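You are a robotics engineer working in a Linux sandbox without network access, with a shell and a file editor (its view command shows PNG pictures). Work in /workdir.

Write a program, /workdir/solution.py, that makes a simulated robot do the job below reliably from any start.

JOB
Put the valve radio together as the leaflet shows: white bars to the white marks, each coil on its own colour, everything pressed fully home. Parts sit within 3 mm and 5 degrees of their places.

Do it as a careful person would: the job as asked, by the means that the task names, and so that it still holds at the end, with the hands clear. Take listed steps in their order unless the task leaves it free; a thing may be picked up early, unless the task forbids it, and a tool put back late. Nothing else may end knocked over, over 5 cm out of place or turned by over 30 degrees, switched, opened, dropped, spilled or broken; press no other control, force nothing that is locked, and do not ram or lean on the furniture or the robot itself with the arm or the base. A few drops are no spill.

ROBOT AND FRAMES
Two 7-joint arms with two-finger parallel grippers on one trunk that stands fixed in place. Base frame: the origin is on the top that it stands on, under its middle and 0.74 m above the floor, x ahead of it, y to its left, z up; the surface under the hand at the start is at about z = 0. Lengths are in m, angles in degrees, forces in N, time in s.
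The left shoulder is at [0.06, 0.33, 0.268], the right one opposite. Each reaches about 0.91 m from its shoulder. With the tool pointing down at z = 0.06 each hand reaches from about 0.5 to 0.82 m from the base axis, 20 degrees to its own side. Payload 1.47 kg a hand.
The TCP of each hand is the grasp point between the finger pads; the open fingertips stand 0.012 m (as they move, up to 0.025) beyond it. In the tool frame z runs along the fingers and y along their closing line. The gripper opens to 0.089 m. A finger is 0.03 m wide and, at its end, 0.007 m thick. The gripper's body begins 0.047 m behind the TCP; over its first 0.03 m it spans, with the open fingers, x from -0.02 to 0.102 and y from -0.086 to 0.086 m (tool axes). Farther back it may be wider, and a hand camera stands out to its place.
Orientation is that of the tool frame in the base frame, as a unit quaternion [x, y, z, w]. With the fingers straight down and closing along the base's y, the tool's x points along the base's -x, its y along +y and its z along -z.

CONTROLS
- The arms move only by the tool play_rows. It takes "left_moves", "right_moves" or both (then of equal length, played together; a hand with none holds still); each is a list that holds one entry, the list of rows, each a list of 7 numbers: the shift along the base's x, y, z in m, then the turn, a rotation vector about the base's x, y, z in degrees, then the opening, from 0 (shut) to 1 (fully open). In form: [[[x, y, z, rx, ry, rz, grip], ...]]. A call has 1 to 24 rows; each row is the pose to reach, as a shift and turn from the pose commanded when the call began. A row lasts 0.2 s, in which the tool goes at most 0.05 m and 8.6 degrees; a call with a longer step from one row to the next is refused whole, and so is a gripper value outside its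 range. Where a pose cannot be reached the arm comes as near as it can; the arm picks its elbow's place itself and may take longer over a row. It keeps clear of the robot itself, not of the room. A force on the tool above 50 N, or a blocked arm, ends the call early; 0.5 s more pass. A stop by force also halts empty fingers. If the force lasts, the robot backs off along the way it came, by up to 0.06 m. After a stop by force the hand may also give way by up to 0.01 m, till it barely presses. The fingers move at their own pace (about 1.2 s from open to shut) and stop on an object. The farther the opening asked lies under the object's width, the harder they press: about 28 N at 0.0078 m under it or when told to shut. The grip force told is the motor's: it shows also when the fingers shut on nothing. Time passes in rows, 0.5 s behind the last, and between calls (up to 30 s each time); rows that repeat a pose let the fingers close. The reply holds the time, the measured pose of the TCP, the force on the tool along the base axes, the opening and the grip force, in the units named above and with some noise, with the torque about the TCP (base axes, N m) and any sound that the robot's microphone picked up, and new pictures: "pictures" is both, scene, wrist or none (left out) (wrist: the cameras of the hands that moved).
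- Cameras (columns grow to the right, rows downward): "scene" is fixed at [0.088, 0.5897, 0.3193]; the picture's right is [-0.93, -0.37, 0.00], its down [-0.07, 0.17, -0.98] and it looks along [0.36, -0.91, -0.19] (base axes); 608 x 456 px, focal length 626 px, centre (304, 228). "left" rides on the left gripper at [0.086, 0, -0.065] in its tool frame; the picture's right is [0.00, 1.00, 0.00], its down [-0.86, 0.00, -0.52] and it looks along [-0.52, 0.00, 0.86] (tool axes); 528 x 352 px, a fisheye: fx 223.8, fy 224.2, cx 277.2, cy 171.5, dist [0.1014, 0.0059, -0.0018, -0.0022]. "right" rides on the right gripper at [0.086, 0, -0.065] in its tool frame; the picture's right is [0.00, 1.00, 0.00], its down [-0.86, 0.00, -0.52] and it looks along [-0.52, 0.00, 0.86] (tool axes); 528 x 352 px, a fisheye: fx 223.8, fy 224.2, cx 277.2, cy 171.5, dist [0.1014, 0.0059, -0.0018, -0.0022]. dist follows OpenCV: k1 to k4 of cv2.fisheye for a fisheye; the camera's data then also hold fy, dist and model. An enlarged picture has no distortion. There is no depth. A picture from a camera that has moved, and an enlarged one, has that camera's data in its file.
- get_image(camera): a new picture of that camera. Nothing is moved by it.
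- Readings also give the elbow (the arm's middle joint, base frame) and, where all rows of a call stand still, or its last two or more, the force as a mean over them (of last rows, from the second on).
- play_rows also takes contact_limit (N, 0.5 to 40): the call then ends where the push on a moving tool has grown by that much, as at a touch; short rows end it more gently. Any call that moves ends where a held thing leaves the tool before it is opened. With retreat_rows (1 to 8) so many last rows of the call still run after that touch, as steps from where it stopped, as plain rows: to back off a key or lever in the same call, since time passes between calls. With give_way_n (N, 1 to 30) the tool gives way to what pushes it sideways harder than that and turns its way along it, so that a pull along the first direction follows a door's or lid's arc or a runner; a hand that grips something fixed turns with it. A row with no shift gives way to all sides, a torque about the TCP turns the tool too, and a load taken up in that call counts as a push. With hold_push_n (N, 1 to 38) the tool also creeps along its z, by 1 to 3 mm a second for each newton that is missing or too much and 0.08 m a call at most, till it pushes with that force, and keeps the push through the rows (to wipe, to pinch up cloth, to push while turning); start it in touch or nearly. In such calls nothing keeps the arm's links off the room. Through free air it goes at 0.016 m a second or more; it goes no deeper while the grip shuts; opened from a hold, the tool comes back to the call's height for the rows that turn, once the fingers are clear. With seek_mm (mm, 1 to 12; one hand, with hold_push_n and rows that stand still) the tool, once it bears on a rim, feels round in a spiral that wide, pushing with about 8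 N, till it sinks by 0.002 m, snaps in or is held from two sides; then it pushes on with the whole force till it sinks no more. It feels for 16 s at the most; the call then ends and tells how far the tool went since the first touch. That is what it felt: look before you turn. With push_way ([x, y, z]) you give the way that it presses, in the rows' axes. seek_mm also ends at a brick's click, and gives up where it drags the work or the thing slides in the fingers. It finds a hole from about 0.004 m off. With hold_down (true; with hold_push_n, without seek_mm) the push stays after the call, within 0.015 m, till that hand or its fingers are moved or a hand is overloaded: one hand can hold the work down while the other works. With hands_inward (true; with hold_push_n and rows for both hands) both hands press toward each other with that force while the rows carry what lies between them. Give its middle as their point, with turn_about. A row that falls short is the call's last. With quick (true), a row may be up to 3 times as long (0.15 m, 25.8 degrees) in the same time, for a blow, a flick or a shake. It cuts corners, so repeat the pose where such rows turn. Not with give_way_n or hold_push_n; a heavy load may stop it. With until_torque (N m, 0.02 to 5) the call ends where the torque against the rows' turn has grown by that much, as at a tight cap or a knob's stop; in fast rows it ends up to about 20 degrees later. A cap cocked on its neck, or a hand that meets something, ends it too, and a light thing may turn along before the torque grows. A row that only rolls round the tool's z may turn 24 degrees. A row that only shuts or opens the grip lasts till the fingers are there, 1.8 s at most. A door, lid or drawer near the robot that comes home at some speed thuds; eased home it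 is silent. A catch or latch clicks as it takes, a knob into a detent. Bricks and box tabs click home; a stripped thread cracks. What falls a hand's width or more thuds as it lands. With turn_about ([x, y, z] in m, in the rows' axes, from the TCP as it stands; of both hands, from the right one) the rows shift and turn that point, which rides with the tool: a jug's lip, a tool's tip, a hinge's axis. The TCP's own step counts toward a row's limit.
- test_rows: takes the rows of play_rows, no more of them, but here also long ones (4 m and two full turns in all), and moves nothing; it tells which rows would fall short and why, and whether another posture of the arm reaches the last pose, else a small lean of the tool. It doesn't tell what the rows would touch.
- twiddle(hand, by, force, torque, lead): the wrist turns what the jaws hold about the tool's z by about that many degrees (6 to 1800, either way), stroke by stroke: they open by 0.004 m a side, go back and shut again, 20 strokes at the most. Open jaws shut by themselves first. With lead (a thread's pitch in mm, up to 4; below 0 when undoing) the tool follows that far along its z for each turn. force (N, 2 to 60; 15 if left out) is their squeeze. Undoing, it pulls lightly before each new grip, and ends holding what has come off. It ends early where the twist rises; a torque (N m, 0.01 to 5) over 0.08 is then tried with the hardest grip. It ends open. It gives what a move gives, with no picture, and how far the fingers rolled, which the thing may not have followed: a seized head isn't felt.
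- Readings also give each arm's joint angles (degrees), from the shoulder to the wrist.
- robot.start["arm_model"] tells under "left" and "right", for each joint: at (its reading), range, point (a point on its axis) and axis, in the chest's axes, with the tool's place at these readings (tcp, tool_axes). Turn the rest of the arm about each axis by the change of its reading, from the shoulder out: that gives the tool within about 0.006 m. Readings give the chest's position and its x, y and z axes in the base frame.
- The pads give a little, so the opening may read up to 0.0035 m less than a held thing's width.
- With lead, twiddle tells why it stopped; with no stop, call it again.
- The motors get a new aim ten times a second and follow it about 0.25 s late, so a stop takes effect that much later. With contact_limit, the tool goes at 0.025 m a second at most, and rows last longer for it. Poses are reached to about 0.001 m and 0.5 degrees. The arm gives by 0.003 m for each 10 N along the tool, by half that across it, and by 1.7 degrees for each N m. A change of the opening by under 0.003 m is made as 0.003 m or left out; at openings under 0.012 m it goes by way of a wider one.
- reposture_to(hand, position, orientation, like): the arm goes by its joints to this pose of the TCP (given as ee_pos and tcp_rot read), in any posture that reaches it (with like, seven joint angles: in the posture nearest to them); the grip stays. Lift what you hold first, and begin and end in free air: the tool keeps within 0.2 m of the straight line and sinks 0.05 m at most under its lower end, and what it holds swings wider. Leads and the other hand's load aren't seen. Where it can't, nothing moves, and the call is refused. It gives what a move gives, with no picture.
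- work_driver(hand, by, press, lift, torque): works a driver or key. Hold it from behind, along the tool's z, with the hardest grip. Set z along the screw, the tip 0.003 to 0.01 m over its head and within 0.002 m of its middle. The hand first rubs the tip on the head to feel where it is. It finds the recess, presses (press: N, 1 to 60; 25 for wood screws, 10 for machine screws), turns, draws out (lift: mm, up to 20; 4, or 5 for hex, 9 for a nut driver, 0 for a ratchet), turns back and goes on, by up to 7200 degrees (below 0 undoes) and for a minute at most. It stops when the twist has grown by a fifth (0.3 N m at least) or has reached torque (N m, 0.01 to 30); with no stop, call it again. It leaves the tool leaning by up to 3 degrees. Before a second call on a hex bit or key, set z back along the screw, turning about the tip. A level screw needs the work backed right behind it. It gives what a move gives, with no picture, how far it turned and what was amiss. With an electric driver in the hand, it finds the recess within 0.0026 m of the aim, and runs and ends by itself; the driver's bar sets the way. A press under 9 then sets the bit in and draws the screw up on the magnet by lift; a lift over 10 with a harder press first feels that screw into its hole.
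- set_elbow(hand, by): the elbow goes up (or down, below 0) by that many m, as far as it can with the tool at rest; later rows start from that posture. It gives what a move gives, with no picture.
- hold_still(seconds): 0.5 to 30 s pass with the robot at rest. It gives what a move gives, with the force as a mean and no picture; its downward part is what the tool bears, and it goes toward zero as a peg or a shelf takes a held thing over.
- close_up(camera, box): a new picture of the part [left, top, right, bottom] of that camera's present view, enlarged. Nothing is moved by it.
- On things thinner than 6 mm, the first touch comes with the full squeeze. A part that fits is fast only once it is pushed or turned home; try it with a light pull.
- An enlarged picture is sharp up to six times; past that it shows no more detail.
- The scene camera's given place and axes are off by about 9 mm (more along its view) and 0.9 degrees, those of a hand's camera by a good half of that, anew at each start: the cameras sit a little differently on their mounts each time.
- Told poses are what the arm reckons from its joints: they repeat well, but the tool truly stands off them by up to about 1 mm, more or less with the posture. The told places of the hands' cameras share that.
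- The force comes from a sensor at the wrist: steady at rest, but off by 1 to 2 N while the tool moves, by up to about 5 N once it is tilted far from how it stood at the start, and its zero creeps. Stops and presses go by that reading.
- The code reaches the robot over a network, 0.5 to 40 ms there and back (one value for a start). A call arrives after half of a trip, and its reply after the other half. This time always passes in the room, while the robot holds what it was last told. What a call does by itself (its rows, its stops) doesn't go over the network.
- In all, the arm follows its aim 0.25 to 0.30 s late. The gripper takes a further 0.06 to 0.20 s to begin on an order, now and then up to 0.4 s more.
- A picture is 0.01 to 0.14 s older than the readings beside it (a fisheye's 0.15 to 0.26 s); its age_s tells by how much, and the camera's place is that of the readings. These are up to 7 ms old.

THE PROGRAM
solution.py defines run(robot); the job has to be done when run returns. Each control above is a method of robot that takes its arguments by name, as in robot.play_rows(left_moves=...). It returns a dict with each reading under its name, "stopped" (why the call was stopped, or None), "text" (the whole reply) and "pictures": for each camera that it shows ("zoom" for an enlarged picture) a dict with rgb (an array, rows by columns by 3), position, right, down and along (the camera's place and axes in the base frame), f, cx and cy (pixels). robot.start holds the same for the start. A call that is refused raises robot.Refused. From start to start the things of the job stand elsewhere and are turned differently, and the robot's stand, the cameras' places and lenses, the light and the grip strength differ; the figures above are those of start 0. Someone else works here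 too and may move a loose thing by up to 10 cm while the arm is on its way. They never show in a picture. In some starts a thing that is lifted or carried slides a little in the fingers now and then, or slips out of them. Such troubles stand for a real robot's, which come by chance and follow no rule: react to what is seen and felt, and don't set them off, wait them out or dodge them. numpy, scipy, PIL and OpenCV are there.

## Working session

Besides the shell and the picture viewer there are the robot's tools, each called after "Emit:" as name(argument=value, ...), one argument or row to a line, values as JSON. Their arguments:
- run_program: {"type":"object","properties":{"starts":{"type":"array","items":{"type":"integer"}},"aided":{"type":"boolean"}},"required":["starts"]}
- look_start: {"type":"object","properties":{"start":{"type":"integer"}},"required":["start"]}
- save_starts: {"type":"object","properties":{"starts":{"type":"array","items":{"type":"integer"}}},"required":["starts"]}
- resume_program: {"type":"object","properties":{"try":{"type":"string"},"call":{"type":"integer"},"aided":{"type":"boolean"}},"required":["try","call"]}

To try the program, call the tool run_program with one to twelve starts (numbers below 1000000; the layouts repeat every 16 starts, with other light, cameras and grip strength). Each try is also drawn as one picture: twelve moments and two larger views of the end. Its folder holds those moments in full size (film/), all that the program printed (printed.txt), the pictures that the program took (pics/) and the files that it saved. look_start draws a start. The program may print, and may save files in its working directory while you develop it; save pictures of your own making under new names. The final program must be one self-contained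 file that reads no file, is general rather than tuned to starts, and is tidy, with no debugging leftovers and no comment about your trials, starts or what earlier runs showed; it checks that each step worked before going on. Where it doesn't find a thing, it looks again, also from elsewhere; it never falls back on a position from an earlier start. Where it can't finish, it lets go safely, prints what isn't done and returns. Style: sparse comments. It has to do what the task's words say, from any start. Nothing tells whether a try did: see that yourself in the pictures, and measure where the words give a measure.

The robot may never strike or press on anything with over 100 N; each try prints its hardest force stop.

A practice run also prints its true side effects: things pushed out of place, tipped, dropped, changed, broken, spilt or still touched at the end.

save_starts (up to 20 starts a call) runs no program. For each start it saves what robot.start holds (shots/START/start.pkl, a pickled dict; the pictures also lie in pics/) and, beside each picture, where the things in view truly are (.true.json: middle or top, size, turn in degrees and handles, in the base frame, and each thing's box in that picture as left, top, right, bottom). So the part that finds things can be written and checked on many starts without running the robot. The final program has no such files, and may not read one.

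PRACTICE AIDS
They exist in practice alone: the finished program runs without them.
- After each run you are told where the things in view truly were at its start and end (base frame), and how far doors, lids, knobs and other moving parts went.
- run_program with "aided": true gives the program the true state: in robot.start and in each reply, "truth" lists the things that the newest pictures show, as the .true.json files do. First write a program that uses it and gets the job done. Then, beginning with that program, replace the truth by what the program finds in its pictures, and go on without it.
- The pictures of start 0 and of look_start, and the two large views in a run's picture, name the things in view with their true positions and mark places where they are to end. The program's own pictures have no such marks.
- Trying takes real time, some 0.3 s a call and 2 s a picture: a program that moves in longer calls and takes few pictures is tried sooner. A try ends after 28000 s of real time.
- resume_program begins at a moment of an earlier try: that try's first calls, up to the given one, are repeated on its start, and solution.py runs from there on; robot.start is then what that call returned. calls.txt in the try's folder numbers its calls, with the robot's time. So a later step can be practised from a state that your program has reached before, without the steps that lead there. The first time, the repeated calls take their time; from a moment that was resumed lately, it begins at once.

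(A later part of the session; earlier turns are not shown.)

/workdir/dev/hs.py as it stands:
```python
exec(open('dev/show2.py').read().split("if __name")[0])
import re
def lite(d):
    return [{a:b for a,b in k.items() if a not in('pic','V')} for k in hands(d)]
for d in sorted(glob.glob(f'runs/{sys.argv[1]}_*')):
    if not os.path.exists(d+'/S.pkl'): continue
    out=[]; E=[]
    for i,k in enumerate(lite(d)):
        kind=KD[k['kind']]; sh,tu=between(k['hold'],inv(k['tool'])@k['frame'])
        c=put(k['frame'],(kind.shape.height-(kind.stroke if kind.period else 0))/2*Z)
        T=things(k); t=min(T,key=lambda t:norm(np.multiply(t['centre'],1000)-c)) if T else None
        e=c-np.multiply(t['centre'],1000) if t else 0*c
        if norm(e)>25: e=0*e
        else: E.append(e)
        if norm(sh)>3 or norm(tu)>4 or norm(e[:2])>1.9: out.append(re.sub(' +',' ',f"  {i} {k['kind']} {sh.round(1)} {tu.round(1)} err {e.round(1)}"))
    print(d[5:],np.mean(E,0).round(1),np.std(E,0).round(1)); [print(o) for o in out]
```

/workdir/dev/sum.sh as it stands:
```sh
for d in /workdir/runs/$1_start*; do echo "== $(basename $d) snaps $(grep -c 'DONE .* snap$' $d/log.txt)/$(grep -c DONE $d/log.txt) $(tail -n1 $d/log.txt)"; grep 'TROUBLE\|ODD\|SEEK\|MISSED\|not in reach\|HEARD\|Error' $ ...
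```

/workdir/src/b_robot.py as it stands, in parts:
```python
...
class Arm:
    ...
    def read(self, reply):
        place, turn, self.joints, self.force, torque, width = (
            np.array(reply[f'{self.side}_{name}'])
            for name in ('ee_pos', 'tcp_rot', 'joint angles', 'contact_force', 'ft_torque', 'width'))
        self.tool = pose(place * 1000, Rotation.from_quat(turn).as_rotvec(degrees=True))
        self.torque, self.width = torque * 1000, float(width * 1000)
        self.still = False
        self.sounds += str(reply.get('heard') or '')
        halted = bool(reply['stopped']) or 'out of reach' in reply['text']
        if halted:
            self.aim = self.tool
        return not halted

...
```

Emit:
run_program(
  starts=[42,44,45,47,48,51,52,53,54,55,59,62],
  aided=true,
)

```text
start 42: the program ran to its end; ended at 1203 s after 812 calls; force stops 1, the hardest at 50 N; side effects: none; picture: runs/019_start42/film.png
truly, at the start (base frame, m): radio chassis middle [0.323, -0.065, 0.028], turned -90.0 degrees; small valve middle [0.343, -0.281, 0.055], turned 85.0 degrees; small valve middle [0.331, -0.407, 0.055], turned 85.0 degrees; small valve middle [0.326, -0.466, 0.055], turned 85.0 degrees; big valve middle [0.337, -0.343, 0.068], turned 85.0 degrees; red coil middle [0.275, -0.337, 0.042], turned 85.0 degrees; green coil middle [0.264, -0.461, 0.042], turned 85.0 degrees; screening can middle [0.42, -0.38, 0.037], turned 64.0 degrees; screening can middle [0.503, -0.474, 0.037], turned 93.0 degrees; brown crystal middle [0.27, -0.401, 0.03], turned 85.0 degrees; yellow voltage plug middle [0.281, -0.276, 0.025], turned 85.0 degrees; small cream knob middle [0.449, -0.183, 0.01], turned 84.0 degrees;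 big black knob middle [0.438, -0.299, 0.01], turned 89.0 degrees; small cream knob middle [0.424, -0.25, 0.01], turned 101.0 degrees; leaflet middle [0.597, -0.18, 0.133], turned -92.0 degrees; valve block middle [0.304, -0.371, 0.01], turned -95.0 degrees
truly, at the end (base frame, m): radio chassis middle [0.323, -0.065, 0.028], turned -90.0 degrees; small valve middle [0.378, 0.038, 0.08], turned 90.0 degrees; small valve middle [0.378, -0.028, 0.08], turned 90.0 degrees; small valve middle [0.378, -0.094, 0.08], turned 90.0 degrees; big valve middle [0.378, -0.164, 0.093], turned 90.0 degrees; red coil middle [0.323, 0.03, 0.072], turned 90.0 degrees; green coil middle [0.323, -0.047, 0.072], turned 90.0 degrees; screening can middle [0.323, 0.03, 0.079], turned 64.0 degrees; screening can middle [0.323, -0.047, 0.079], turned -147.0 degrees; brown crystal middle [0.323, -0.115, 0.055], turned 90.0 degrees; yellow voltage plug middle [0.323, -0.17, 0.05], turned -90.0 degrees; small cream knob middle [0.266, -0.163, 0.055], turned -166.0 degrees; big black knob middle [0.266, -0.077, 0.055], turned 91.0 degrees; small cream knob middle [0.266, 0.027, 0.055], turned 101.0 degrees; teal cell middle [0.27, 0.242, 0.038], turned 160.0 degrees; teal cell middle [0.27, 0.2, 0.038], turned 90.0 degrees

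start 44: the program ran to its end; ended at 1129 s after 826 calls; force stops 2, the hardest at 50 N; side effects: none; picture: runs/019_start44/film.png
truly, at the start (base frame, m): radio chassis middle [0.323, -0.065, 0.028], turned -90.0 degrees; small valve middle [0.253, -0.261, 0.055], turned 94.0 degrees; small valve middle [0.261, -0.387, 0.055], turned 94.0 degrees; small valve middle [0.265, -0.447, 0.055], turned 94.0 degrees; big valve middle [0.257, -0.323, 0.068], turned 94.0 degrees; red coil middle [0.195, -0.327, 0.042], turned 94.0 degrees; green coil middle [0.203, -0.451, 0.042], turned 94.0 degrees; screening can middle [0.431, -0.366, 0.037], turned 76.0 degrees; screening can middle [0.361, -0.447, 0.037], turned 81.0 degrees; brown crystal middle [0.199, -0.391, 0.03], turned 94.0 degrees; yellow voltage plug middle [0.191, -0.265, 0.025], turned 94.0 degrees; small cream knob middle [0.362, -0.255, 0.01], turned 86.0 degrees; big black knob middle [0.366, -0.305, 0.01], turned 98.0 degrees; small cream knob middle [0.45, -0.288, 0.01], turned 108.0 degrees; leaflet middle [0.606, -0.179, 0.133], turned -86.0 degrees; valve block middle [0.228, -0.356, 0.01], turned -86.0 degrees
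truly, at the end (base frame, m): radio chassis middle [0.323, -0.065, 0.028], turned -90.0 degrees; small valve middle [0.378, -0.094, 0.08], turned 90.0 degrees; small valve middle [0.378, -0.028, 0.08], turned 90.0 degrees; small valve middle [0.378, 0.038, 0.08], turned 90.0 degrees; big valve middle [0.378, -0.164, 0.093], turned 90.0 degrees; red coil middle [0.323, 0.03, 0.072], turned 90.0 degrees; green coil middle [0.323, -0.047, 0.072], turned 90.0 degrees; screening can middle [0.323, 0.03, 0.079], turned 76.0 degrees; screening can middle [0.323, -0.047, 0.079], turned 76.0 degrees; brown crystal middle [0.323, -0.115, 0.055], turned -90.0 degrees; yellow voltage plug middle [0.323, -0.17, 0.05], turned -90.0 degrees; small cream knob middle [0.266, -0.163, 0.055], turned 96.0 degrees; big black knob middle [0.266, -0.077, 0.055], turned 99.0 degrees; small cream knob middle [0.266, 0.027, 0.055], turned 108.0 degrees; teal cell middle [0.27, 0.242, 0.038], turned 160.0 degrees; teal cell middle [0.27, 0.2, 0.038], turned 90.0 degrees

start 45: the program ran to its end; ended at 1057 s after 754 calls; force stops 0; side effects: none; picture: runs/019_start45/film.png
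truly, at the start (base frame, m): radio chassis middle [0.323, -0.065, 0.028], turned -90.0 degrees; small valve middle [0.259, -0.246, 0.055], turned 95.0 degrees; small valve middle [0.269, -0.372, 0.055], turned 95.0 degrees; small valve middle [0.274, -0.431, 0.055], turned 95.0 degrees; big valve middle [0.264, -0.308, 0.068], turned 95.0 degrees; red coil middle [0.202, -0.313, 0.042], turned 95.0 degrees; green coil middle [0.213, -0.437, 0.042], turned 95.0 degrees; screening can middle [0.531, -0.366, 0.037], turned 101.0 degrees; screening can middle [0.343, -0.485, 0.037], turned 88.0 degrees; brown crystal middle [0.208, -0.377, 0.03], turned 95.0 degrees; yellow voltage plug middle [0.197, -0.251, 0.025], turned 95.0 degrees; small cream knob middle [0.477, -0.124, 0.01], turned 70.0 degrees; big black knob middle [0.391, -0.338, 0.01], turned 86.0 degrees; small cream knob middle [0.475, -0.265, 0.01], turned 82.0 degrees; leaflet middle [0.629, -0.097, 0.133], turned -92.0 degrees; teal cell middle [0.316, 0.158, 0.038], turned 10.0 degrees
truly, at the end (base frame, m): radio chassis middle [0.323, -0.065, 0.028], turned -90.0 degrees; small valve middle [0.378, -0.028, 0.08], turned 90.0 degrees; small valve middle [0.378, -0.094, 0.08], turned 90.0 degrees; small valve middle [0.378, 0.038, 0.08], turned 90.0 degrees; big valve middle [0.378, -0.164, 0.093], turned 90.0 degrees; red coil middle [0.323, 0.03, 0.072], turned 90.0 degrees; screening can middle [0.323, 0.03, 0.079], turned 104.0 degrees; screening can middle [0.323, -0.047, 0.079], turned -162.0 degrees; brown crystal middle [0.323, -0.115, 0.055], turned -90.0 degrees; yellow voltage plug middle [0.323, -0.17, 0.05], turned -90.0 degrees; small cream knob middle [0.266, -0.163, 0.055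], turned 70.0 degrees; big black knob middle [0.266, -0.077, 0.055], turned 86.0 degrees; small cream knob middle [0.266, 0.027, 0.055], turned 82.0 degrees; teal cell middle [0.27, 0.242, 0.038], turned 160.0 degrees; teal cell middle [0.27, 0.2, 0.038], turned 90.0 degrees; teal cell middle [0.316, 0.242, 0.038], turned -60.0 degrees

start 47: the program ran to its end; ended at 1056 s after 761 calls; force stops 1, the hardest at 50 N; side effects: none; picture: runs/019_start47/film.png
truly, at the start (base frame, m): radio chassis middle [0.323, -0.065, 0.028], turned -90.0 degrees; small valve middle [0.265, -0.252, 0.055], turned 96.0 degrees; small valve middle [0.278, -0.377, 0.055], turned 96.0 degrees; small valve middle [0.285, -0.437, 0.055], turned 96.0 degrees; big valve middle [0.272, -0.313, 0.068], turned 96.0 degrees; red coil middle [0.21, -0.32, 0.042], turned 96.0 degrees; green coil middle [0.223, -0.443, 0.042], turned 96.0 degrees; screening can middle [0.416, -0.38, 0.037], turned 107.0 degrees; screening can middle [0.38, -0.492, 0.037], turned 70.0 degrees; brown crystal middle [0.217, -0.383, 0.03], turned 96.0 degrees; yellow voltage plug middle [0.203, -0.258, 0.025], turned 96.0 degrees; small cream knob middle [0.458, -0.186, 0.01], turned 120.0 degrees; big black knob middle [0.35, -0.283, 0.01], turned 102.0 degrees; small cream knob middle [0.446, -0.26, 0.01], turned 79.0 degrees; teal cell middle [0.316, 0.158, 0.038], turned 10.0 degrees; valve block middle [0.244, -0.347, 0.01], turned -84.0 degrees
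truly, at the end (base frame, m): radio chassis middle [0.323, -0.065, 0.028], turned -90.0 degrees; small valve middle [0.378, 0.038, 0.08], turned 90.0 degrees; small valve middle [0.378, -0.094, 0.08], turned 90.0 degrees; small valve middle [0.378, -0.028, 0.08], turned 90.0 degrees; big valve middle [0.378, -0.164, 0.093], turned 90.0 degrees; red coil middle [0.323, 0.03, 0.072], turned 90.0 degrees; green coil middle [0.323, -0.047, 0.072], turned 90.0 degrees; screening can middle [0.323, 0.03, 0.079], turned 107.0 degrees; screening can middle [0.323, -0.047, 0.079], turned 71.0 degrees; brown crystal middle [0.323, -0.115, 0.055], turned -90.0 degrees; yellow voltage plug middle [0.323, -0.17, 0.05], turned -90.0 degrees; small cream knob middle [0.266, -0.163, 0.055], turned 131.0 degrees; big black knob middle [0.266, -0.077, 0.055], turned 102.0 degrees; small cream knob middle [0.266, 0.027, 0.055], turned 78.0 degrees; teal cell middle [0.27, 0.242, 0.038], turned 160.0 degrees; teal cell middle [0.27, 0.2, 0.038], turned 90.0 degrees

start 48: the program ran to its end; ended at 977 s after 707 calls; force stops 2, the hardest at 50 N; side effects: none; picture: runs/019_start48/film.png
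truly, at the start (base frame, m): radio chassis middle [0.323, -0.065, 0.028], turned -90.0 degrees; small valve middle [0.346, -0.267, 0.055], turned 88.0 degrees; small valve middle [0.341, -0.392, 0.055], turned 88.0 degrees; small valve middle [0.339, -0.452, 0.055], turned 88.0 degrees; big valve middle [0.344, -0.329, 0.068], turned 88.0 degrees; red coil middle [0.282, -0.326, 0.042], turned 88.0 degrees; green coil middle [0.277, -0.45, 0.042], turned 88.0 degrees; screening can middle [0.415, -0.368, 0.037], turned 90.0 degrees; screening can middle [0.497, -0.447, 0.037], turned 92.0 degrees; brown crystal middle [0.279, -0.39, 0.03], turned 88.0 degrees; yellow voltage plug middle [0.284, -0.264, 0.025], turned 88.0 degrees; small cream knob middle [0.414, -0.236, 0.01], turned 113.0 degrees; big black knob middle [0.41, -0.302, 0.01], turned 92.0 degrees; small cream knob middle [0.461, -0.205, 0.01], turned 63.0 degrees; leaflet middle [0.604, -0.177, 0.133], turned -86.0 degrees; valve block middle [0.311, -0.358, 0.01], turned -92.0 degrees
truly, at the end (base frame, m): radio chassis middle [0.323, -0.065, 0.028], turned -90.0 degrees; small valve middle [0.378, 0.038, 0.08], turned 90.0 degrees; small valve middle [0.378, -0.094, 0.08], turned 90.0 degrees; small valve middle [0.378, -0.028, 0.08], turned 90.0 degrees; big valve middle [0.378, -0.164, 0.093], turned 90.0 degrees; red coil middle [0.323, 0.03, 0.072], turned 90.0 degrees; green coil middle [0.323, -0.047, 0.072], turned 90.0 degrees; screening can middle [0.323, 0.03, 0.079], turned 90.0 degrees; screening can middle [0.323, -0.047, 0.079], turned 152.0 degrees; brown crystal middle [0.323, -0.115, 0.055], turned 90.0 degrees; yellow voltage plug middle [0.323, -0.17, 0.05], turned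 -90.0 degrees; small cream knob middle [0.266, -0.163, 0.055], turned 133.0 degrees; big black knob middle [0.266, -0.077, 0.055], turned 92.0 degrees; small cream knob middle [0.266, 0.027, 0.055], turned 165.0 degrees; teal cell middle [0.27, 0.242, 0.038], turned 160.0 degrees; teal cell middle [0.27, 0.2, 0.038], turned 90.0 degrees

start 51: the program ran to its end; ended at 1075 s after 761 calls; force stops 0; side effects: none; picture: runs/019_start51/film.png
truly, at the start (base frame, m): radio chassis middle [0.273, -0.215, 0.028], turned -90.0 degrees; small valve middle [0.145, -0.429, 0.055], turned 118.0 degrees; small valve middle [0.203, -0.54, 0.055], turned 118.0 degrees; small valve middle [0.23, -0.594, 0.055], turned 118.0 degrees; big valve middle [0.173, -0.484, 0.068], turned 118.0 degrees; red coil middle [0.118, -0.512, 0.042], turned 118.0 degrees; green coil middle [0.175, -0.622, 0.042], turned 118.0 degrees; screening can middle [0.313, -0.461, 0.037], turned 88.0 degrees; screening can middle [0.411, -0.577, 0.037], turned 79.0 degrees; brown crystal middle [0.148, -0.569, 0.03], turned 118.0 degrees; yellow voltage plug middle [0.09, -0.457, 0.025], turned 118.0 degrees; small cream knob middle [0.409, -0.276, 0.01], turned 105.0 degrees; big black knob middle [0.387, -0.449, 0.01], turned 60.0 degrees; small cream knob middle [0.408, -0.374, 0.01], turned 66.0 degrees; teal cell middle [0.266, 0.008, 0.038], turned 10.0 degrees; green contact board middle [0.36, 0.05, 0.021], turned -90.0 degrees
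truly, at the end (base frame, m): radio chassis middle [0.273, -0.215, 0.028], turned -90.0 degrees; small valve middle [0.328, -0.244, 0.08], turned 90.0 degrees; small valve middle [0.328, -0.178, 0.08], turned 90.0 degrees; small valve middle [0.328, -0.112, 0.08], turned 90.0 degrees; big valve middle [0.328, -0.314, 0.093], turned 90.0 degrees; screening can middle [0.273, -0.12, 0.079], turned 88.0 degrees; screening can middle [0.273, -0.197, 0.079], turned 79.0 degrees; brown crystal middle [0.273, -0.265, 0.055], turned -90.0 degrees; yellow voltage plug middle [0.273, -0.32, 0.05], turned 90.0 degrees; small cream knob middle [0.216, -0.123, 0.055], turned 101.0 degrees; big black knob middle [0.216, -0.227, 0.055], turned 119.0 degrees; small cream knob middle [0.216, -0.313, 0.055], turned 145.0 degrees; teal cell middle [0.22, 0.092, 0.038], turned 160.0 degrees; teal cell middle [0.22, 0.05, 0.038], turned 90.0 degrees; teal cell middle [0.266, 0.092, 0.038], turned -60.0 degrees; teal cell middle [0.266, 0.05, 0.038], turned 80.0 degrees

start 52: the program ran to its end; ended at 1050 s after 768 calls; force stops 0; side effects: none; picture: runs/019_start52/film.png
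truly, at the start (base frame, m): radio chassis middle [0.323, -0.165, 0.028], turned -90.0 degrees; small valve middle [0.29, -0.417, 0.055], turned 65.0 degrees; small valve middle [0.236, -0.531, 0.055], turned 65.0 degrees; small valve middle [0.211, -0.585, 0.055], turned 65.0 degrees; big valve middle [0.264, -0.473, 0.068], turned 65.0 degrees; red coil middle [0.207, -0.447, 0.042], turned 65.0 degrees; green coil middle [0.155, -0.559, 0.042], turned 65.0 degrees; screening can middle [0.453, -0.473, 0.037], turned 91.0 degrees; screening can middle [0.445, -0.584, 0.037], turned 121.0 degrees; brown crystal middle [0.18, -0.505, 0.03], turned 65.0 degrees; yellow voltage plug middle [0.234, -0.391, 0.025], turned 65.0 degrees; small cream knob middle [0.457, -0.268, 0.01], turned 78.0 degrees; big black knob middle [0.384, -0.45, 0.01], turned 66.0 degrees; small cream knob middle [0.44, -0.344, 0.01], turned 121.0 degrees; teal cell middle [0.316, 0.058, 0.038], turned 10.0 degrees; leaflet middle [0.601, -0.332, 0.133], turned -93.0 degrees
truly, at the end (base frame, m): radio chassis middle [0.323, -0.165, 0.028], turned -90.0 degrees; small valve middle [0.378, -0.062, 0.08], turned 90.0 degrees; small valve middle [0.378, -0.128, 0.08], turned 90.0 degrees; small valve middle [0.378, -0.194, 0.08], turned 90.0 degrees; big valve middle [0.377, -0.264, 0.093], turned 90.0 degrees; red coil middle [0.323, -0.07, 0.072], turned 90.0 degrees; screening can middle [0.323, -0.07, 0.079], turned 92.0 degrees; screening can middle [0.323, -0.147, 0.079], turned -160.0 degrees; brown crystal middle [0.323, -0.215, 0.055], turned -90.0 degrees; yellow voltage plug middle [0.323, -0.27, 0.05], turned -90.0 degrees; small cream knob middle [0.266, -0.263, 0.055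], turned 78.0 degrees; big black knob middle [0.266, -0.177, 0.055], turned 66.0 degrees; small cream knob middle [0.266, -0.073, 0.055], turned 123.0 degrees; teal cell middle [0.27, 0.142, 0.038], turned 160.0 degrees; teal cell middle [0.27, 0.1, 0.038], turned 90.0 degrees; teal cell middle [0.316, 0.142, 0.038], turned -60.0 degrees

start 53: the program ran to its end; ended at 1216 s after 865 calls; force stops 0; side effects: none; picture: runs/019_start53/film.png
truly, at the start (base frame, m): radio chassis middle [0.323, -0.065, 0.028], turned -90.0 degrees; small valve middle [0.219, -0.294, 0.055], turned 103.0 degrees; small valve middle [0.248, -0.417, 0.055], turned 103.0 degrees; small valve middle [0.262, -0.475, 0.055], turned 103.0 degrees; big valve middle [0.233, -0.355, 0.068], turned 103.0 degrees; red coil middle [0.173, -0.369, 0.042], turned 103.0 degrees; green coil middle [0.202, -0.49, 0.042], turned 103.0 degrees; screening can middle [0.356, -0.341, 0.037], turned 122.0 degrees; screening can middle [0.389, -0.467, 0.037], turned 75.0 degrees; brown crystal middle [0.188, -0.431, 0.03], turned 103.0 degrees; yellow voltage plug middle [0.159, -0.309, 0.025], turned 103.0 degrees; small cream knob middle [0.332, -0.275, 0.01], turned 118.0 degrees; big black knob middle [0.454, -0.317, 0.01], turned 86.0 degrees; small cream knob middle [0.439, -0.169, 0.01], turned 83.0 degrees; leaflet middle [0.602, -0.125, 0.133], turned -88.0 degrees; valve block middle [0.21, -0.392, 0.01], turned -77.0 degrees
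truly, at the end (base frame, m): radio chassis middle [0.323, -0.065, 0.028], turned -90.0 degrees; small valve middle [0.378, -0.094, 0.08], turned 90.0 degrees; small valve middle [0.378, 0.038, 0.08], turned 90.0 degrees; small valve middle [0.378, -0.028, 0.08], turned 90.0 degrees; big valve middle [0.377, -0.164, 0.093], turned 90.0 degrees; red coil middle [0.323, 0.03, 0.072], turned 90.0 degrees; green coil middle [0.323, -0.047, 0.072], turned 90.0 degrees; screening can middle [0.323, 0.03, 0.079], turned 122.0 degrees; screening can middle [0.323, -0.047, 0.079], turned 105.0 degrees; brown crystal middle [0.323, -0.115, 0.055], turned -90.0 degrees; yellow voltage plug middle [0.323, -0.17, 0.05], turned -90.0 degrees; small cream knob middle [0.266, 0.027, 0.055], turned 119.0 degrees; big black knob middle [0.266, -0.077, 0.055], turned 87.0 degrees; small cream knob middle [0.266, -0.163, 0.055], turned 94.0 degrees; teal cell middle [0.27, 0.242, 0.038], turned 160.0 degrees; teal cell middle [0.27, 0.2, 0.038], turned 90.0 degrees

start 54: the program ran to its end; ended at 1075 s after 773 calls; force stops 1, the hardest at 50 N; side effects: none; picture: runs/019_start54/film.png
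truly, at the start (base frame, m): radio chassis middle [0.323, -0.065, 0.028], turned -90.0 degrees; small valve middle [0.287, -0.308, 0.055], turned 82.0 degrees; small valve middle [0.269, -0.433, 0.055], turned 82.0 degrees; small valve middle [0.261, -0.492, 0.055], turned 82.0 degrees; big valve middle [0.278, -0.369, 0.068], turned 82.0 degrees; red coil middle [0.217, -0.36, 0.042], turned 82.0 degrees; green coil middle [0.199, -0.483, 0.042], turned 82.0 degrees; screening can middle [0.464, -0.359, 0.037], turned 86.0 degrees; screening can middle [0.368, -0.362, 0.037], turned 99.0 degrees; brown crystal middle [0.208, -0.424, 0.03], turned 82.0 degrees; yellow voltage plug middle [0.226, -0.299, 0.025], turned 82.0 degrees; small cream knob middle [0.368, -0.3, 0.01], turned 84.0 degrees; big black knob middle [0.455, -0.182, 0.01], turned 100.0 degrees; small cream knob middle [0.438, -0.24, 0.01], turned 81.0 degrees; leaflet middle [0.617, -0.197, 0.133], turned -93.0 degrees; valve block middle [0.243, -0.395, 0.01], turned -98.0 degrees
truly, at the end (base frame, m): radio chassis middle [0.323, -0.065, 0.028], turned -90.0 degrees; small valve middle [0.378, 0.038, 0.08], turned 90.0 degrees; small valve middle [0.378, -0.028, 0.08], turned 90.0 degrees; small valve middle [0.378, -0.094, 0.08], turned 90.0 degrees; big valve middle [0.378, -0.164, 0.093], turned 90.0 degrees; red coil middle [0.323, 0.03, 0.072], turned 90.0 degrees; green coil middle [0.323, -0.047, 0.072], turned 90.0 degrees; screening can middle [0.323, 0.03, 0.079], turned 136.0 degrees; screening can middle [0.323, -0.047, 0.079], turned 99.0 degrees; brown crystal middle [0.323, -0.115, 0.055], turned -90.0 degrees; yellow voltage plug middle [0.323, -0.17, 0.05], turned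 -90.0 degrees; small cream knob middle [0.266, -0.163, 0.055], turned 102.0 degrees; big black knob middle [0.266, -0.077, 0.055], turned 135.0 degrees; small cream knob middle [0.266, 0.027, 0.055], turned 79.0 degrees; teal cell middle [0.27, 0.242, 0.038], turned 160.0 degrees; teal cell middle [0.27, 0.2, 0.038], turned 90.0 degrees

start 55: the program ran to its end; ended at 983 s after 709 calls; force stops 2, the hardest at 50 N; side effects: none; picture: runs/019_start55/film.png
truly, at the start (base frame, m): radio chassis middle [0.323, -0.065, 0.028], turned -90.0 degrees; small valve middle [0.305, -0.294, 0.055], turned 71.0 degrees; small valve middle [0.264, -0.413, 0.055], turned 71.0 degrees; small valve middle [0.245, -0.47, 0.055], turned 71.0 degrees; big valve middle [0.285, -0.352, 0.068], turned 71.0 degrees; red coil middle [0.226, -0.332, 0.042], turned 71.0 degrees; green coil middle [0.186, -0.45, 0.042], turned 71.0 degrees; screening can middle [0.441, -0.384, 0.037], turned 69.0 degrees; screening can middle [0.425, -0.483, 0.037], turned 81.0 degrees; brown crystal middle [0.205, -0.393, 0.03], turned 71.0 degrees; yellow voltage plug middle [0.246, -0.274, 0.025], turned 71.0 degrees; small cream knob middle [0.451, -0.11, 0.01], turned 110.0 degrees; big black knob middle [0.407, -0.309, 0.01], turned 121.0 degrees; small cream knob middle [0.464, -0.294, 0.01], turned 85.0 degrees; valve block middle [0.245, -0.372, 0.01], turned -109.0 degrees; teal cell middle [0.316, 0.158, 0.038], turned 10.0 degrees
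truly, at the end (base frame, m): radio chassis middle [0.323, -0.065, 0.028], turned -90.0 degrees; small valve middle [0.378, 0.038, 0.08], turned 90.0 degrees; small valve middle [0.378, -0.028, 0.08], turned 90.0 degrees; small valve middle [0.378, -0.094, 0.08], turned 90.0 degrees; big valve middle [0.378, -0.164, 0.093], turned 90.0 degrees; red coil middle [0.323, 0.03, 0.072], turned 90.0 degrees; green coil middle [0.323, -0.047, 0.072], turned 90.0 degrees; screening can middle [0.323, 0.03, 0.079], turned 68.0 degrees; screening can middle [0.323, -0.047, 0.079], turned 81.0 degrees; brown crystal middle [0.323, -0.115, 0.055], turned -90.0 degrees; yellow voltage plug middle [0.323, -0.17, 0.05], turned -90.0 degrees; small cream knob middle [0.266, -0.163, 0.055], turned 110.0 degrees; big black knob middle [0.266, -0.077, 0.055], turned 121.0 degrees; small cream knob middle [0.266, 0.027, 0.055], turned -174.0 degrees; teal cell middle [0.27, 0.242, 0.038], turned 160.0 degrees; teal cell middle [0.27, 0.2, 0.038], turned 90.0 degrees

start 59: the program ran to its end; ended at 1067 s after 746 calls; force stops 2, the hardest at 50 N; side effects: none; picture: runs/019_start59/film.png
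truly, at the start (base frame, m): radio chassis middle [0.273, -0.215, 0.028], turned -90.0 degrees; small valve middle [0.121, -0.43, 0.055], turned 113.0 degrees; small valve middle [0.171, -0.546, 0.055], turned 113.0 degrees; small valve middle [0.195, -0.601, 0.055], turned 113.0 degrees; big valve middle [0.146, -0.487, 0.068], turned 113.0 degrees; red coil middle [0.089, -0.512, 0.042], turned 113.0 degrees; green coil middle [0.138, -0.625, 0.042], turned 113.0 degrees; screening can middle [0.389, -0.523, 0.037], turned 77.0 degrees; screening can middle [0.37, -0.629, 0.037], turned 71.0 degrees; brown crystal middle [0.114, -0.57, 0.03], turned 113.0 degrees; yellow voltage plug middle [0.064, -0.455, 0.025], turned 113.0 degrees; small cream knob middle [0.341, -0.389, 0.01], turned 74.0 degrees; big black knob middle [0.294, -0.506, 0.01], turned 95.0 degrees; small cream knob middle [0.292, -0.401, 0.01], turned 109.0 degrees; valve block middle [0.13, -0.528, 0.01], turned -67.0 degrees; green contact board middle [0.36, 0.05, 0.021], turned -90.0 degrees
truly, at the end (base frame, m): radio chassis middle [0.273, -0.215, 0.028], turned -90.0 degrees; small valve middle [0.328, -0.244, 0.08], turned 90.0 degrees; small valve middle [0.328, -0.178, 0.08], turned 90.0 degrees; small valve middle [0.328, -0.112, 0.08], turned 90.0 degrees; big valve middle [0.328, -0.314, 0.093], turned 90.0 degrees; screening can middle [0.273, -0.12, 0.079], turned 76.0 degrees; screening can middle [0.273, -0.197, 0.079], turned 81.0 degrees; brown crystal middle [0.273, -0.265, 0.055], turned -90.0 degrees; yellow voltage plug middle [0.273, -0.32, 0.05], turned 90.0 degrees; small cream knob middle [0.216, -0.313, 0.055], turned -180.0 degrees; big black knob middle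 [0.216, -0.227, 0.055], turned 155.0 degrees; small cream knob middle [0.216, -0.123, 0.055], turned 114.0 degrees; teal cell middle [0.22, 0.092, 0.038], turned 160.0 degrees; teal cell middle [0.22, 0.05, 0.038], turned 90.0 degrees; teal cell middle [0.266, 0.092, 0.038], turned -60.0 degrees; teal cell middle [0.266, 0.05, 0.038], turned 80.0 degrees

start 62: the program ran to its end; ended at 1100 s after 804 calls; force stops 0; side effects: none; picture: runs/019_start62/film.png
truly, at the start (base frame, m): radio chassis middle [0.273, -0.215, 0.028], turned -90.0 degrees; small valve middle [0.107, -0.439, 0.055], turned 121.0 degrees; small valve middle [0.172, -0.547, 0.055], turned 121.0 degrees; small valve middle [0.203, -0.598, 0.055], turned 121.0 degrees; big valve middle [0.139, -0.492, 0.068], turned 121.0 degrees; red coil middle [0.086, -0.524, 0.042], turned 121.0 degrees; green coil middle [0.15, -0.63, 0.042], turned 121.0 degrees; screening can middle [0.306, -0.451, 0.037], turned 67.0 degrees; screening can middle [0.325, -0.598, 0.037], turned 68.0 degrees; brown crystal middle [0.119, -0.579, 0.03], turned 121.0 degrees; yellow voltage plug middle [0.054, -0.471, 0.025], turned 121.0 degrees; small cream knob middle [0.401, -0.348, 0.01], turned 101.0 degrees; big black knob middle [0.374, -0.471, 0.01], turned 82.0 degrees; small cream knob middle [0.38, -0.41, 0.01], turned 117.0 degrees; green contact board middle [0.36, 0.05, 0.021], turned -90.0 degrees; board rest middle [0.36, 0.05, 0.007], turned -90.0 degrees
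truly, at the end (base frame, m): radio chassis middle [0.273, -0.215, 0.028], turned -90.0 degrees; small valve middle [0.328, -0.244, 0.08], turned 90.0 degrees; small valve middle [0.328, -0.178, 0.08], turned 90.0 degrees; small valve middle [0.328, -0.112, 0.08], turned 90.0 degrees; big valve middle [0.328, -0.314, 0.093], turned 90.0 degrees; screening can middle [0.273, -0.12, 0.079], turned 73.0 degrees; screening can middle [0.273, -0.197, 0.079], turned 69.0 degrees; brown crystal middle [0.273, -0.265, 0.055], turned -90.0 degrees; yellow voltage plug middle [0.273, -0.32, 0.05], turned 90.0 degrees; small cream knob middle [0.216, -0.313, 0.055], turned 161.0 degrees; big black knob middle [0.216, -0.227, 0.055], turned 152.0 degrees; small cream knob middle [0.216, -0.123, 0.055], turned 120.0 degrees; teal cell middle [0.22, 0.092, 0.038], turned 160.0 degrees; teal cell middle [0.22, 0.05, 0.038], turned 90.0 degrees; teal cell middle [0.266, 0.092, 0.038], turned -60.0 degrees; teal cell middle [0.266, 0.05, 0.038], turned 80.0 degrees
```

```bash
cd /workdir; sh dev/sum.sh 019; grep -h "bar from" runs/019*/log.txt | tr '\n' ';'
```

```text
== 019_start42 snaps 13/13 calls 812 real 1728 cpu 200 MB 408
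TROUBLE can the hand was stopped on its way;TROUBLE can the hand was stopped on its way;TROUBLE can the hand was stopped on its way;TROUBLE can the hand was stopped on its way;
== 019_start44 snaps 13/13 calls 826 real 1635 cpu 128 MB 357
 MISSED 10.558728217754066;
== 019_start45 snaps 13/13 calls 754 real 1614 cpu 118 MB 369
== 019_start47 snaps 13/13 calls 761 real 1583 cpu 117 MB 360
 MISSED 10.852475487230578;
== 019_start48 snaps 13/13 calls 707 real 1499 cpu 104 MB 359
== 019_start51 snaps 13/13 calls 761 real 1602 cpu 127 MB 361
== 019_start52 snaps 13/13 calls 768 real 1601 cpu 118 MB 357
 MISSED 11.557066923789236;
== 019_start53 snaps 13/13 calls 865 real 1691 cpu 134 MB 354
== 019_start54 snaps 13/13 calls 773 real 1614 cpu 131 MB 421
TROUBLE can it is not where it was;
== 019_start55 snaps 13/13 calls 709 real 1520 cpu 106 MB 359
== 019_start59 snaps 13/13 calls 746 real 1615 cpu 127 MB 356
== 019_start62 snaps 13/13 calls 804 real 1624 cpu 140 MB 354
 MISSED 11.656352316367219;
 bar from 35 -2.5; bar from 35 0.0; bar from 35 None; bar from -35 1.0; bar from 35 None; bar from -35 2.0; bar from 35 2.0; bar from -35 None; bar from 100 None; bar from -100 None; bar from 160 None; bar from -160 None; bar from 35 None; bar from -35 None; bar from 100 None; bar from -100 None; bar from 160 None; bar from -160 None; bar from 35 2.0; bar from 35 1.5; bar from 35 0.5; bar from 35 2.5; bar from 35 None; bar from -35 -0.5; bar from 35 2.0; bar from 35 None; bar from -35 None; bar from 100 None; bar from -100 None; bar from 160 None; bar from -160 None; bar from 35 None; bar from -35 None; bar from 100 None; bar from -100 None; bar from 160 None; bar from -160 None; bar from -35 None; bar from 100 None; bar from -100 None; bar from 160 None; bar from -160 None; bar from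 35 None; bar from -35 None; bar from 100 None; bar from -100 None; bar from 160 None; bar from -160 None; bar from 100 None; bar from -100 None; bar from 160 None; bar from -160 None; bar from 35 1.5; bar from -35 None; bar from -100 None; bar from 160 None; bar from -160 None; bar from 35 1.5; bar from 35 -2.0; bar from 35 None; bar from -35 -0.5; bar from 35 None; bar from -35 None; bar from 100 None; bar from -100 None; bar from 160 None; bar from -160 None; bar from 35 -1.0; bar from 35 None; bar from -35 -1.0;
```

```bash
cd /workdir && grep -B4 "TROUBLE can" runs/019_start42/log.txt | cut -c1-180 | head -14; grep "^wall" runs/019_start42/log.txt; grep -A3 "^can plan" runs/019_start42/log.txt | grep "plan\|locate" | cut -c1-150 | tail -8; grep -n "'contact_limit': 8" runs/019_start42/detail.txt | sed -n '8,12p' | sed 's/contact_force/F/; s/tcp_rot=[^]]*]//; s/{.*}//' | cut -c1-330
```

```text
 DONE -0.7 snap
can plan (-90, -5, 0) -20 cost 6 tight 0 0 stops 3 0 lift 190 [ -85.   -8.   66.  116.    3.   65. -110.]
  jump [ 502. -472.  255.] [ -85.   -8.   66.  116.    3.   65. -110.] [ 5.  1. -5.  0. -1. -0.  1.]
 locate [ 0.56 -0.52  0.  ] [ 502.38 -473.2     0.05] 0.0 q0.79 TRUTH screening can [ 503. -474.   37.] yaw 93.0 tilt 0
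TROUBLE can the hand was stopped on its way
--
 found cream knob [(0.61, [447.0, -182.0]), (0.49, [422.0, -249.0]), (0.12, [97.0, -285.0])]
can plan (-90, -5, 0) -20 cost 6 tight 0 0 stops 3 0 lift 190 [ -86.   -8.   67.  116.    3.   65. -110.]
  jump [ 502. -472.  255.] [ -86.   -8.   67.  116.    3.   65. -110.] [ 5.  2. -4. -1. -2.  0.  2.]
 locate [ 0.19 -0.6   0.  ] [ 502.33 -473.19    0.05] 0.0 q0.79 TRUTH screening can [ 503. -474.   37.] yaw 93.0 tilt 0
TROUBLE can the hand was stopped on its way
--
 found cream knob [(0.61, [447.0, -182.0]), (0.52, [422.0, -249.0]), (0.13, [452.0, -526.0])]
can plan (-90, -5, 0) -20 cost 6 tight 0 0 stops 3 0 lift 190 [ -86.   -8.   67.  116.    3.   65. -110.]
wall -486.0 leaflet 0.598575259741796 [ 502.77 -170.24    0.  ]
wall -478.00000000000006 leaflet 0.7682040607868783 [ 499.96 -176.26    0.05]
 locate [ 0.19 -0.6   0.  ] [ 502.33 -473.19    0.05] 0.0 q0.79 TRUTH screening can [ 503. -474.   37.] yaw 93.0 tilt 0
can plan (-90, -5, 0) -20 cost 6 tight 0 0 stops 3 0 lift 190 [ -86.   -8.   67.  116.    3.   65. -110.]
 locate [ 0.05 -0.38  0.  ] [ 502.32 -473.01    0.05] 0.0 q0.79 TRUTH screening can [ 503. -474.   37.] yaw 93.0 tilt 0
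can plan (-90, -5, 0) -30 cost 6 tight 0 0 stops 3 0 lift 190 [ -77.   -6.   59.  116.    1.   65. -108.]
 locate [ 0.2  -0.82  0.  ] [ 502.28 -473.34    0.05] 0.0 q0.80 TRUTH screening can [ 503. -474.   37.] yaw 93.0 tilt 0
 locate [ 0.14 -0.27  0.  ] [ 502.43 -473.61    0.05] 0.0 q0.66 TRUTH screening can [ 503. -474.   37.] yaw 93.0 tilt 0
can plan (30, 15, 0) 150 cost 10 tight 0 1 stops 0 0 lift 190 [ 41.  13. -59. 103.  -0.  80. 132.]
 locate [ 0.28 -0.39  0.  ] [ 502.22 -473.19    0.05] 0.0 q0.82 TRUTH screening can [ 503. -474.   37.] yaw 93.0 tilt 0
500:500 play_rows  -> ee_pos=[0.505, -0.4715, 0.1062]  F=[0.0, -0.4, -0.4] ft_torque=[0.05, 0.01, 0.01] width=0.0577 joint angles=[-68.4, 14.3, 53.8, 128.3, -24.9, 44.0, -88.0] 767.7 ['the right forearm leant on something, up to 51 N', 'hardest press of base, trunk or arm so far: 47 N', 'stops so far: 5, the hardest at 50 N', 's
522:522 play_rows  -> ee_pos=[0.5043, -0.4728, 0.0651]  F=[0.3, -0.3, -1.1] ft_torque=[0.02, 0.1, 0.0] width=0.0577 joint angles=[30.2, 29.1, -46.8, 117.5, 12.7, 53.5, 126.5] 821.1 ['hardest press of base, trunk or arm so far: 47 N', 'stops so far: 5, the hardest at 50 N']
571:571 play_rows  -> ee_pos=[0.2682, -0.4005, 0.0612]  F=[-0.6, 0.1, -0.5] ft_torque=[-0.02, -0.06, 0.02] width=0.0328 joint angles=[-18.0, -33.8, -1.2, 178.0, -0.7, 35.7, -13.9] 887.8 ['hardest press of base, trunk or arm so far: 47 N', 'stops so far: 5, the hardest at 50 N']
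626:626 play_rows  -> ee_pos=[0.281, -0.2754, 0.0497]  F=[-0.7, 0.0, -0.2] ft_torque=[0.01, -0.08, 0.02] width=0.0328 joint angles=[13.5, -23.3, -0.6, 172.9, 2.0, 35.2, 16.4] 956.2 ['hardest press of base, trunk or arm so far: 47 N', 'stops so far: 5, the hardest at 50 N']
681:681 play_rows  -> ee_pos=[0.4364, -0.2985, 0.0291]  F=[0.1, 0.2, -0.5] ft_torque=[-0.03, 0.04, 0.02] width=0.0496 joint angles=[3.6, 6.7, 1.1, 148.1, -0.2, 25.4, -55.1] 1027.4 ['hardest press of base, trunk or arm so far: 47 N', 'stops so far: 5, the hardest at 50 N']
```

```bash
cd /workdir && for s in 44 47 52 62; do n=$(grep -n MISSED runs/019_start$s/log.txt | cut -d: -f1); head -n $n runs/019_start$s/log.txt | grep " plan " | tail -1 | cut -c1-50;  head -n $n runs/019_start$s/log.txt | grep "in hand" | tail -1 | cut -c1-170; head -n $n runs/019_start$s/log.txt | tail -4 | head -3;  grep -A4 MISSED runs/019_start$s/log.txt | cut -c1-170 | tail -2; done; grep -h -B7 "bar from -160" runs/019*/log.txt >/dev/null; for f in runs/019*/log.txt; do awk -v f=$f '/ plan /{p=$0} /bar from -160/{print substr(f,10,7), substr(p,1,50)}' $f; done; python dev/hs.py 019
```

```text
small valve plan (-140, -5, 0) -140 cost 11 tight 
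 in hand [-0.26 -0.18  0.4 ] [ 0.55 -0.15  3.92] q0.69 at [377.91 -94.38 129.61] -4.0 TRUTH small valve [378. -94. 164.] yaw 90.0 tilt 0
   push [ 1.2   1.28 10.96] [ 0.3  0.5 12.9] -139
   push [ 0.5   1.28 10.66] [ 0.6  1.  13.2] -100
   push [ 0.9   0.78 10.56] [ 0.5  1.5 12.8] -98
 in hand [ 2.42 -0.03 -0.84] [ 0.28  2.99 -1.  ] q0.71 at [379.97 -92.45 130.23] 0.7 TRUTH small valve [379. -94. 165.] yaw 94.0 tilt 3
   push [ 0.28 -0.01 11.4 ] [-0.2  0.1  0. ] 10
small valve plan (-40, 0, 0) -40 cost 3 tight 1 0 
 in hand [ 0.23 -0.42  0.1 ] [-0.16  0.08 -0.35] q0.67 at [377.2   37.47 129.88] 0.4 TRUTH small valve [377.  37. 165.] yaw 90.0 tilt 0
   push [ 0.94 -0.02 10.85] [ 0.  -1.1 11.6] 39
   push [ 0.94 -0.02 10.85] [-0.4 -2.  13.6] 138
   push [ 0.34 -0.62 10.85] [ 0.4 -1.6 13.2] 110
 in hand [ 1.29  0.15 -0.52] [0.07 1.51 2.39] q0.66 at [377.38  38.08 129.88] -2.5 TRUTH small valve [378.  37. 165.] yaw 87.0 tilt 1
   push [ 0.37  0.55 11.55] [-0.2  0.1  0.6] 0
green coil plan (0, 0, 0) 0 cost 3 tight 0 0 stops
 in hand [0.06 1.06 0.18] [-0.15  0.38  0.25] q0.65 at [ 324.07 -145.84  130.25] -0.4 TRUTH green coil [ 324. -146.  151.] yaw 81.0 tilt 0
   push [-0.35 -0.33 11.86] [-2.3 -2.2 12.5] 70
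   push [ 0.15 -0.23 11.66] [-3.  -0.2 13.9] 109
   push [-0.45 -0.23 11.56] [-1.9 -1.8 13.5] 161
 in hand [-0.14 -0.31 -0.17] [ 0.16 -0.3   9.18] q0.74 at [ 323.53 -146.51  130.72] -9.2 TRUTH green coil [ 323. -147.  152.] yaw 81.0 tilt 0
 chassis [-0.55 -0.13] q0.59
green coil plan (0, 20, 0) 0 cost 11 tight 0 0 sto
 in hand [ 0.27 -0.1  -0.05] [-0.2   0.92  0.31] q0.62 at [ 272.71 -196.96  130.28] -0.3 TRUTH green coil [ 274. -197.  152.] yaw 97.0 tilt 1
   push [ 0.12 -0.14 11.76] [-3.4 -0.9 13.2] -244
   push [-0.28 -0.44 11.66] [-1.1 -0.4 12.8] -292
   push [ 0.02 -0.34 11.66] [-1.8 -1.4 13. ] -266
 in hand [ 0.04 -0.41  0.01] [ 1.59  0.43 -3.9 ] q0.67 at [ 272.43 -196.97  129.8 ] 4.2 TRUTH green coil [ 273. -197.  151.] yaw 97.0 tilt 0
 chassis [-0.13 -0.04] q0.72
start44 red coil plan (-180, -20, 0) -180 cost 17 tight 0 
start45 small valve plan (-40, 5, 0) -40 cost 6 tight 1 0 
start53 small valve plan (-90, 5, 0) -90 cost 12 tight 0 0
start53 small valve plan (20, 15, 0) 20 cost 11 tight 0 0 
start53 small valve plan (-150, -15, 0) -150 cost 16 tight
start53 big valve plan (-40, 10, 0) -40 cost 10 tight 0 0 
start53 green coil plan (-150, -15, 0) -150 cost 17 tight 
start54 green coil plan (-130, -10, 0) -130 cost 16 tight 
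start62 small valve plan (-30, 0, 0) -30 cost 3 tight 0 0 
019_start42 [-0.3 -0.1 -0.2] [0.5 0.4 0.4]
019_start44 [ 0.2 -0.2 -0.1] [0.4 0.3 0.4]
 6 green coil [-1.1 0.2 4. ] [-0.2 0.2 -0. ] err [-0.4 -0.7 -0.3]
 11 plug [1.5 0.5 4.2] [ 0.4 -0.7 0.4] err [ 0.5 0.2 -0.5]
019_start45 [ 0.   0.2 -0.2] [0.4 0.5 0.3]
 5 green coil [-0.8 0.2 0.3] [-0.9 0. 5.7] err [ 0.1 -0. 0. ]
 7 can [-3. 0.1 4.4] [-0. -1.5 -0. ] err [-0.1 0.1 -0.7]
019_start47 [ 0.  -0.1 -0.5] [0.3 0.4 0.3]
 12 cream knob [-2.7 0.2 5.4] [-0.3 0.1 0. ] err [-0.3 -0.4 -0.9]
019_start48 [-0.1  0.2  0. ] [0.4 0.4 0.3]
019_start51 [-0.1 -0.1 -0.2] [0.4 0.3 0.4]
019_start52 [0.3 0.2 0.1] [0.4 0.4 0.3]
 6 green coil [-0.1 -0.3 -0.2] [ 0.2 -0.3 9.2] err [0.5 0.4 0.2]
019_start53 [ 0.4  0.1 -0.4] [0.4 0.3 0.3]
019_start54 [ 0.4  0.2 -0.1] [0.4 0.5 0.4]
019_start55 [-0.4  0.2 -0.3] [0.3 0.3 0.4]
019_start59 [ 0.3 -0.3 -0.3] [0.4 0.4 0.3]
019_start62 [-0.3  0.2 -0. ] [0.5 0.4 0.3]
 4 red coil [ 0.2 -0. -0.3] [-1. -0.4 -6.2] err [-1.1 0.4 0.2]
 7 green coil [ 0. -0.4 0. ] [ 1.6 0.4 -3.9] err [-0.4 0.2 0.3]
```

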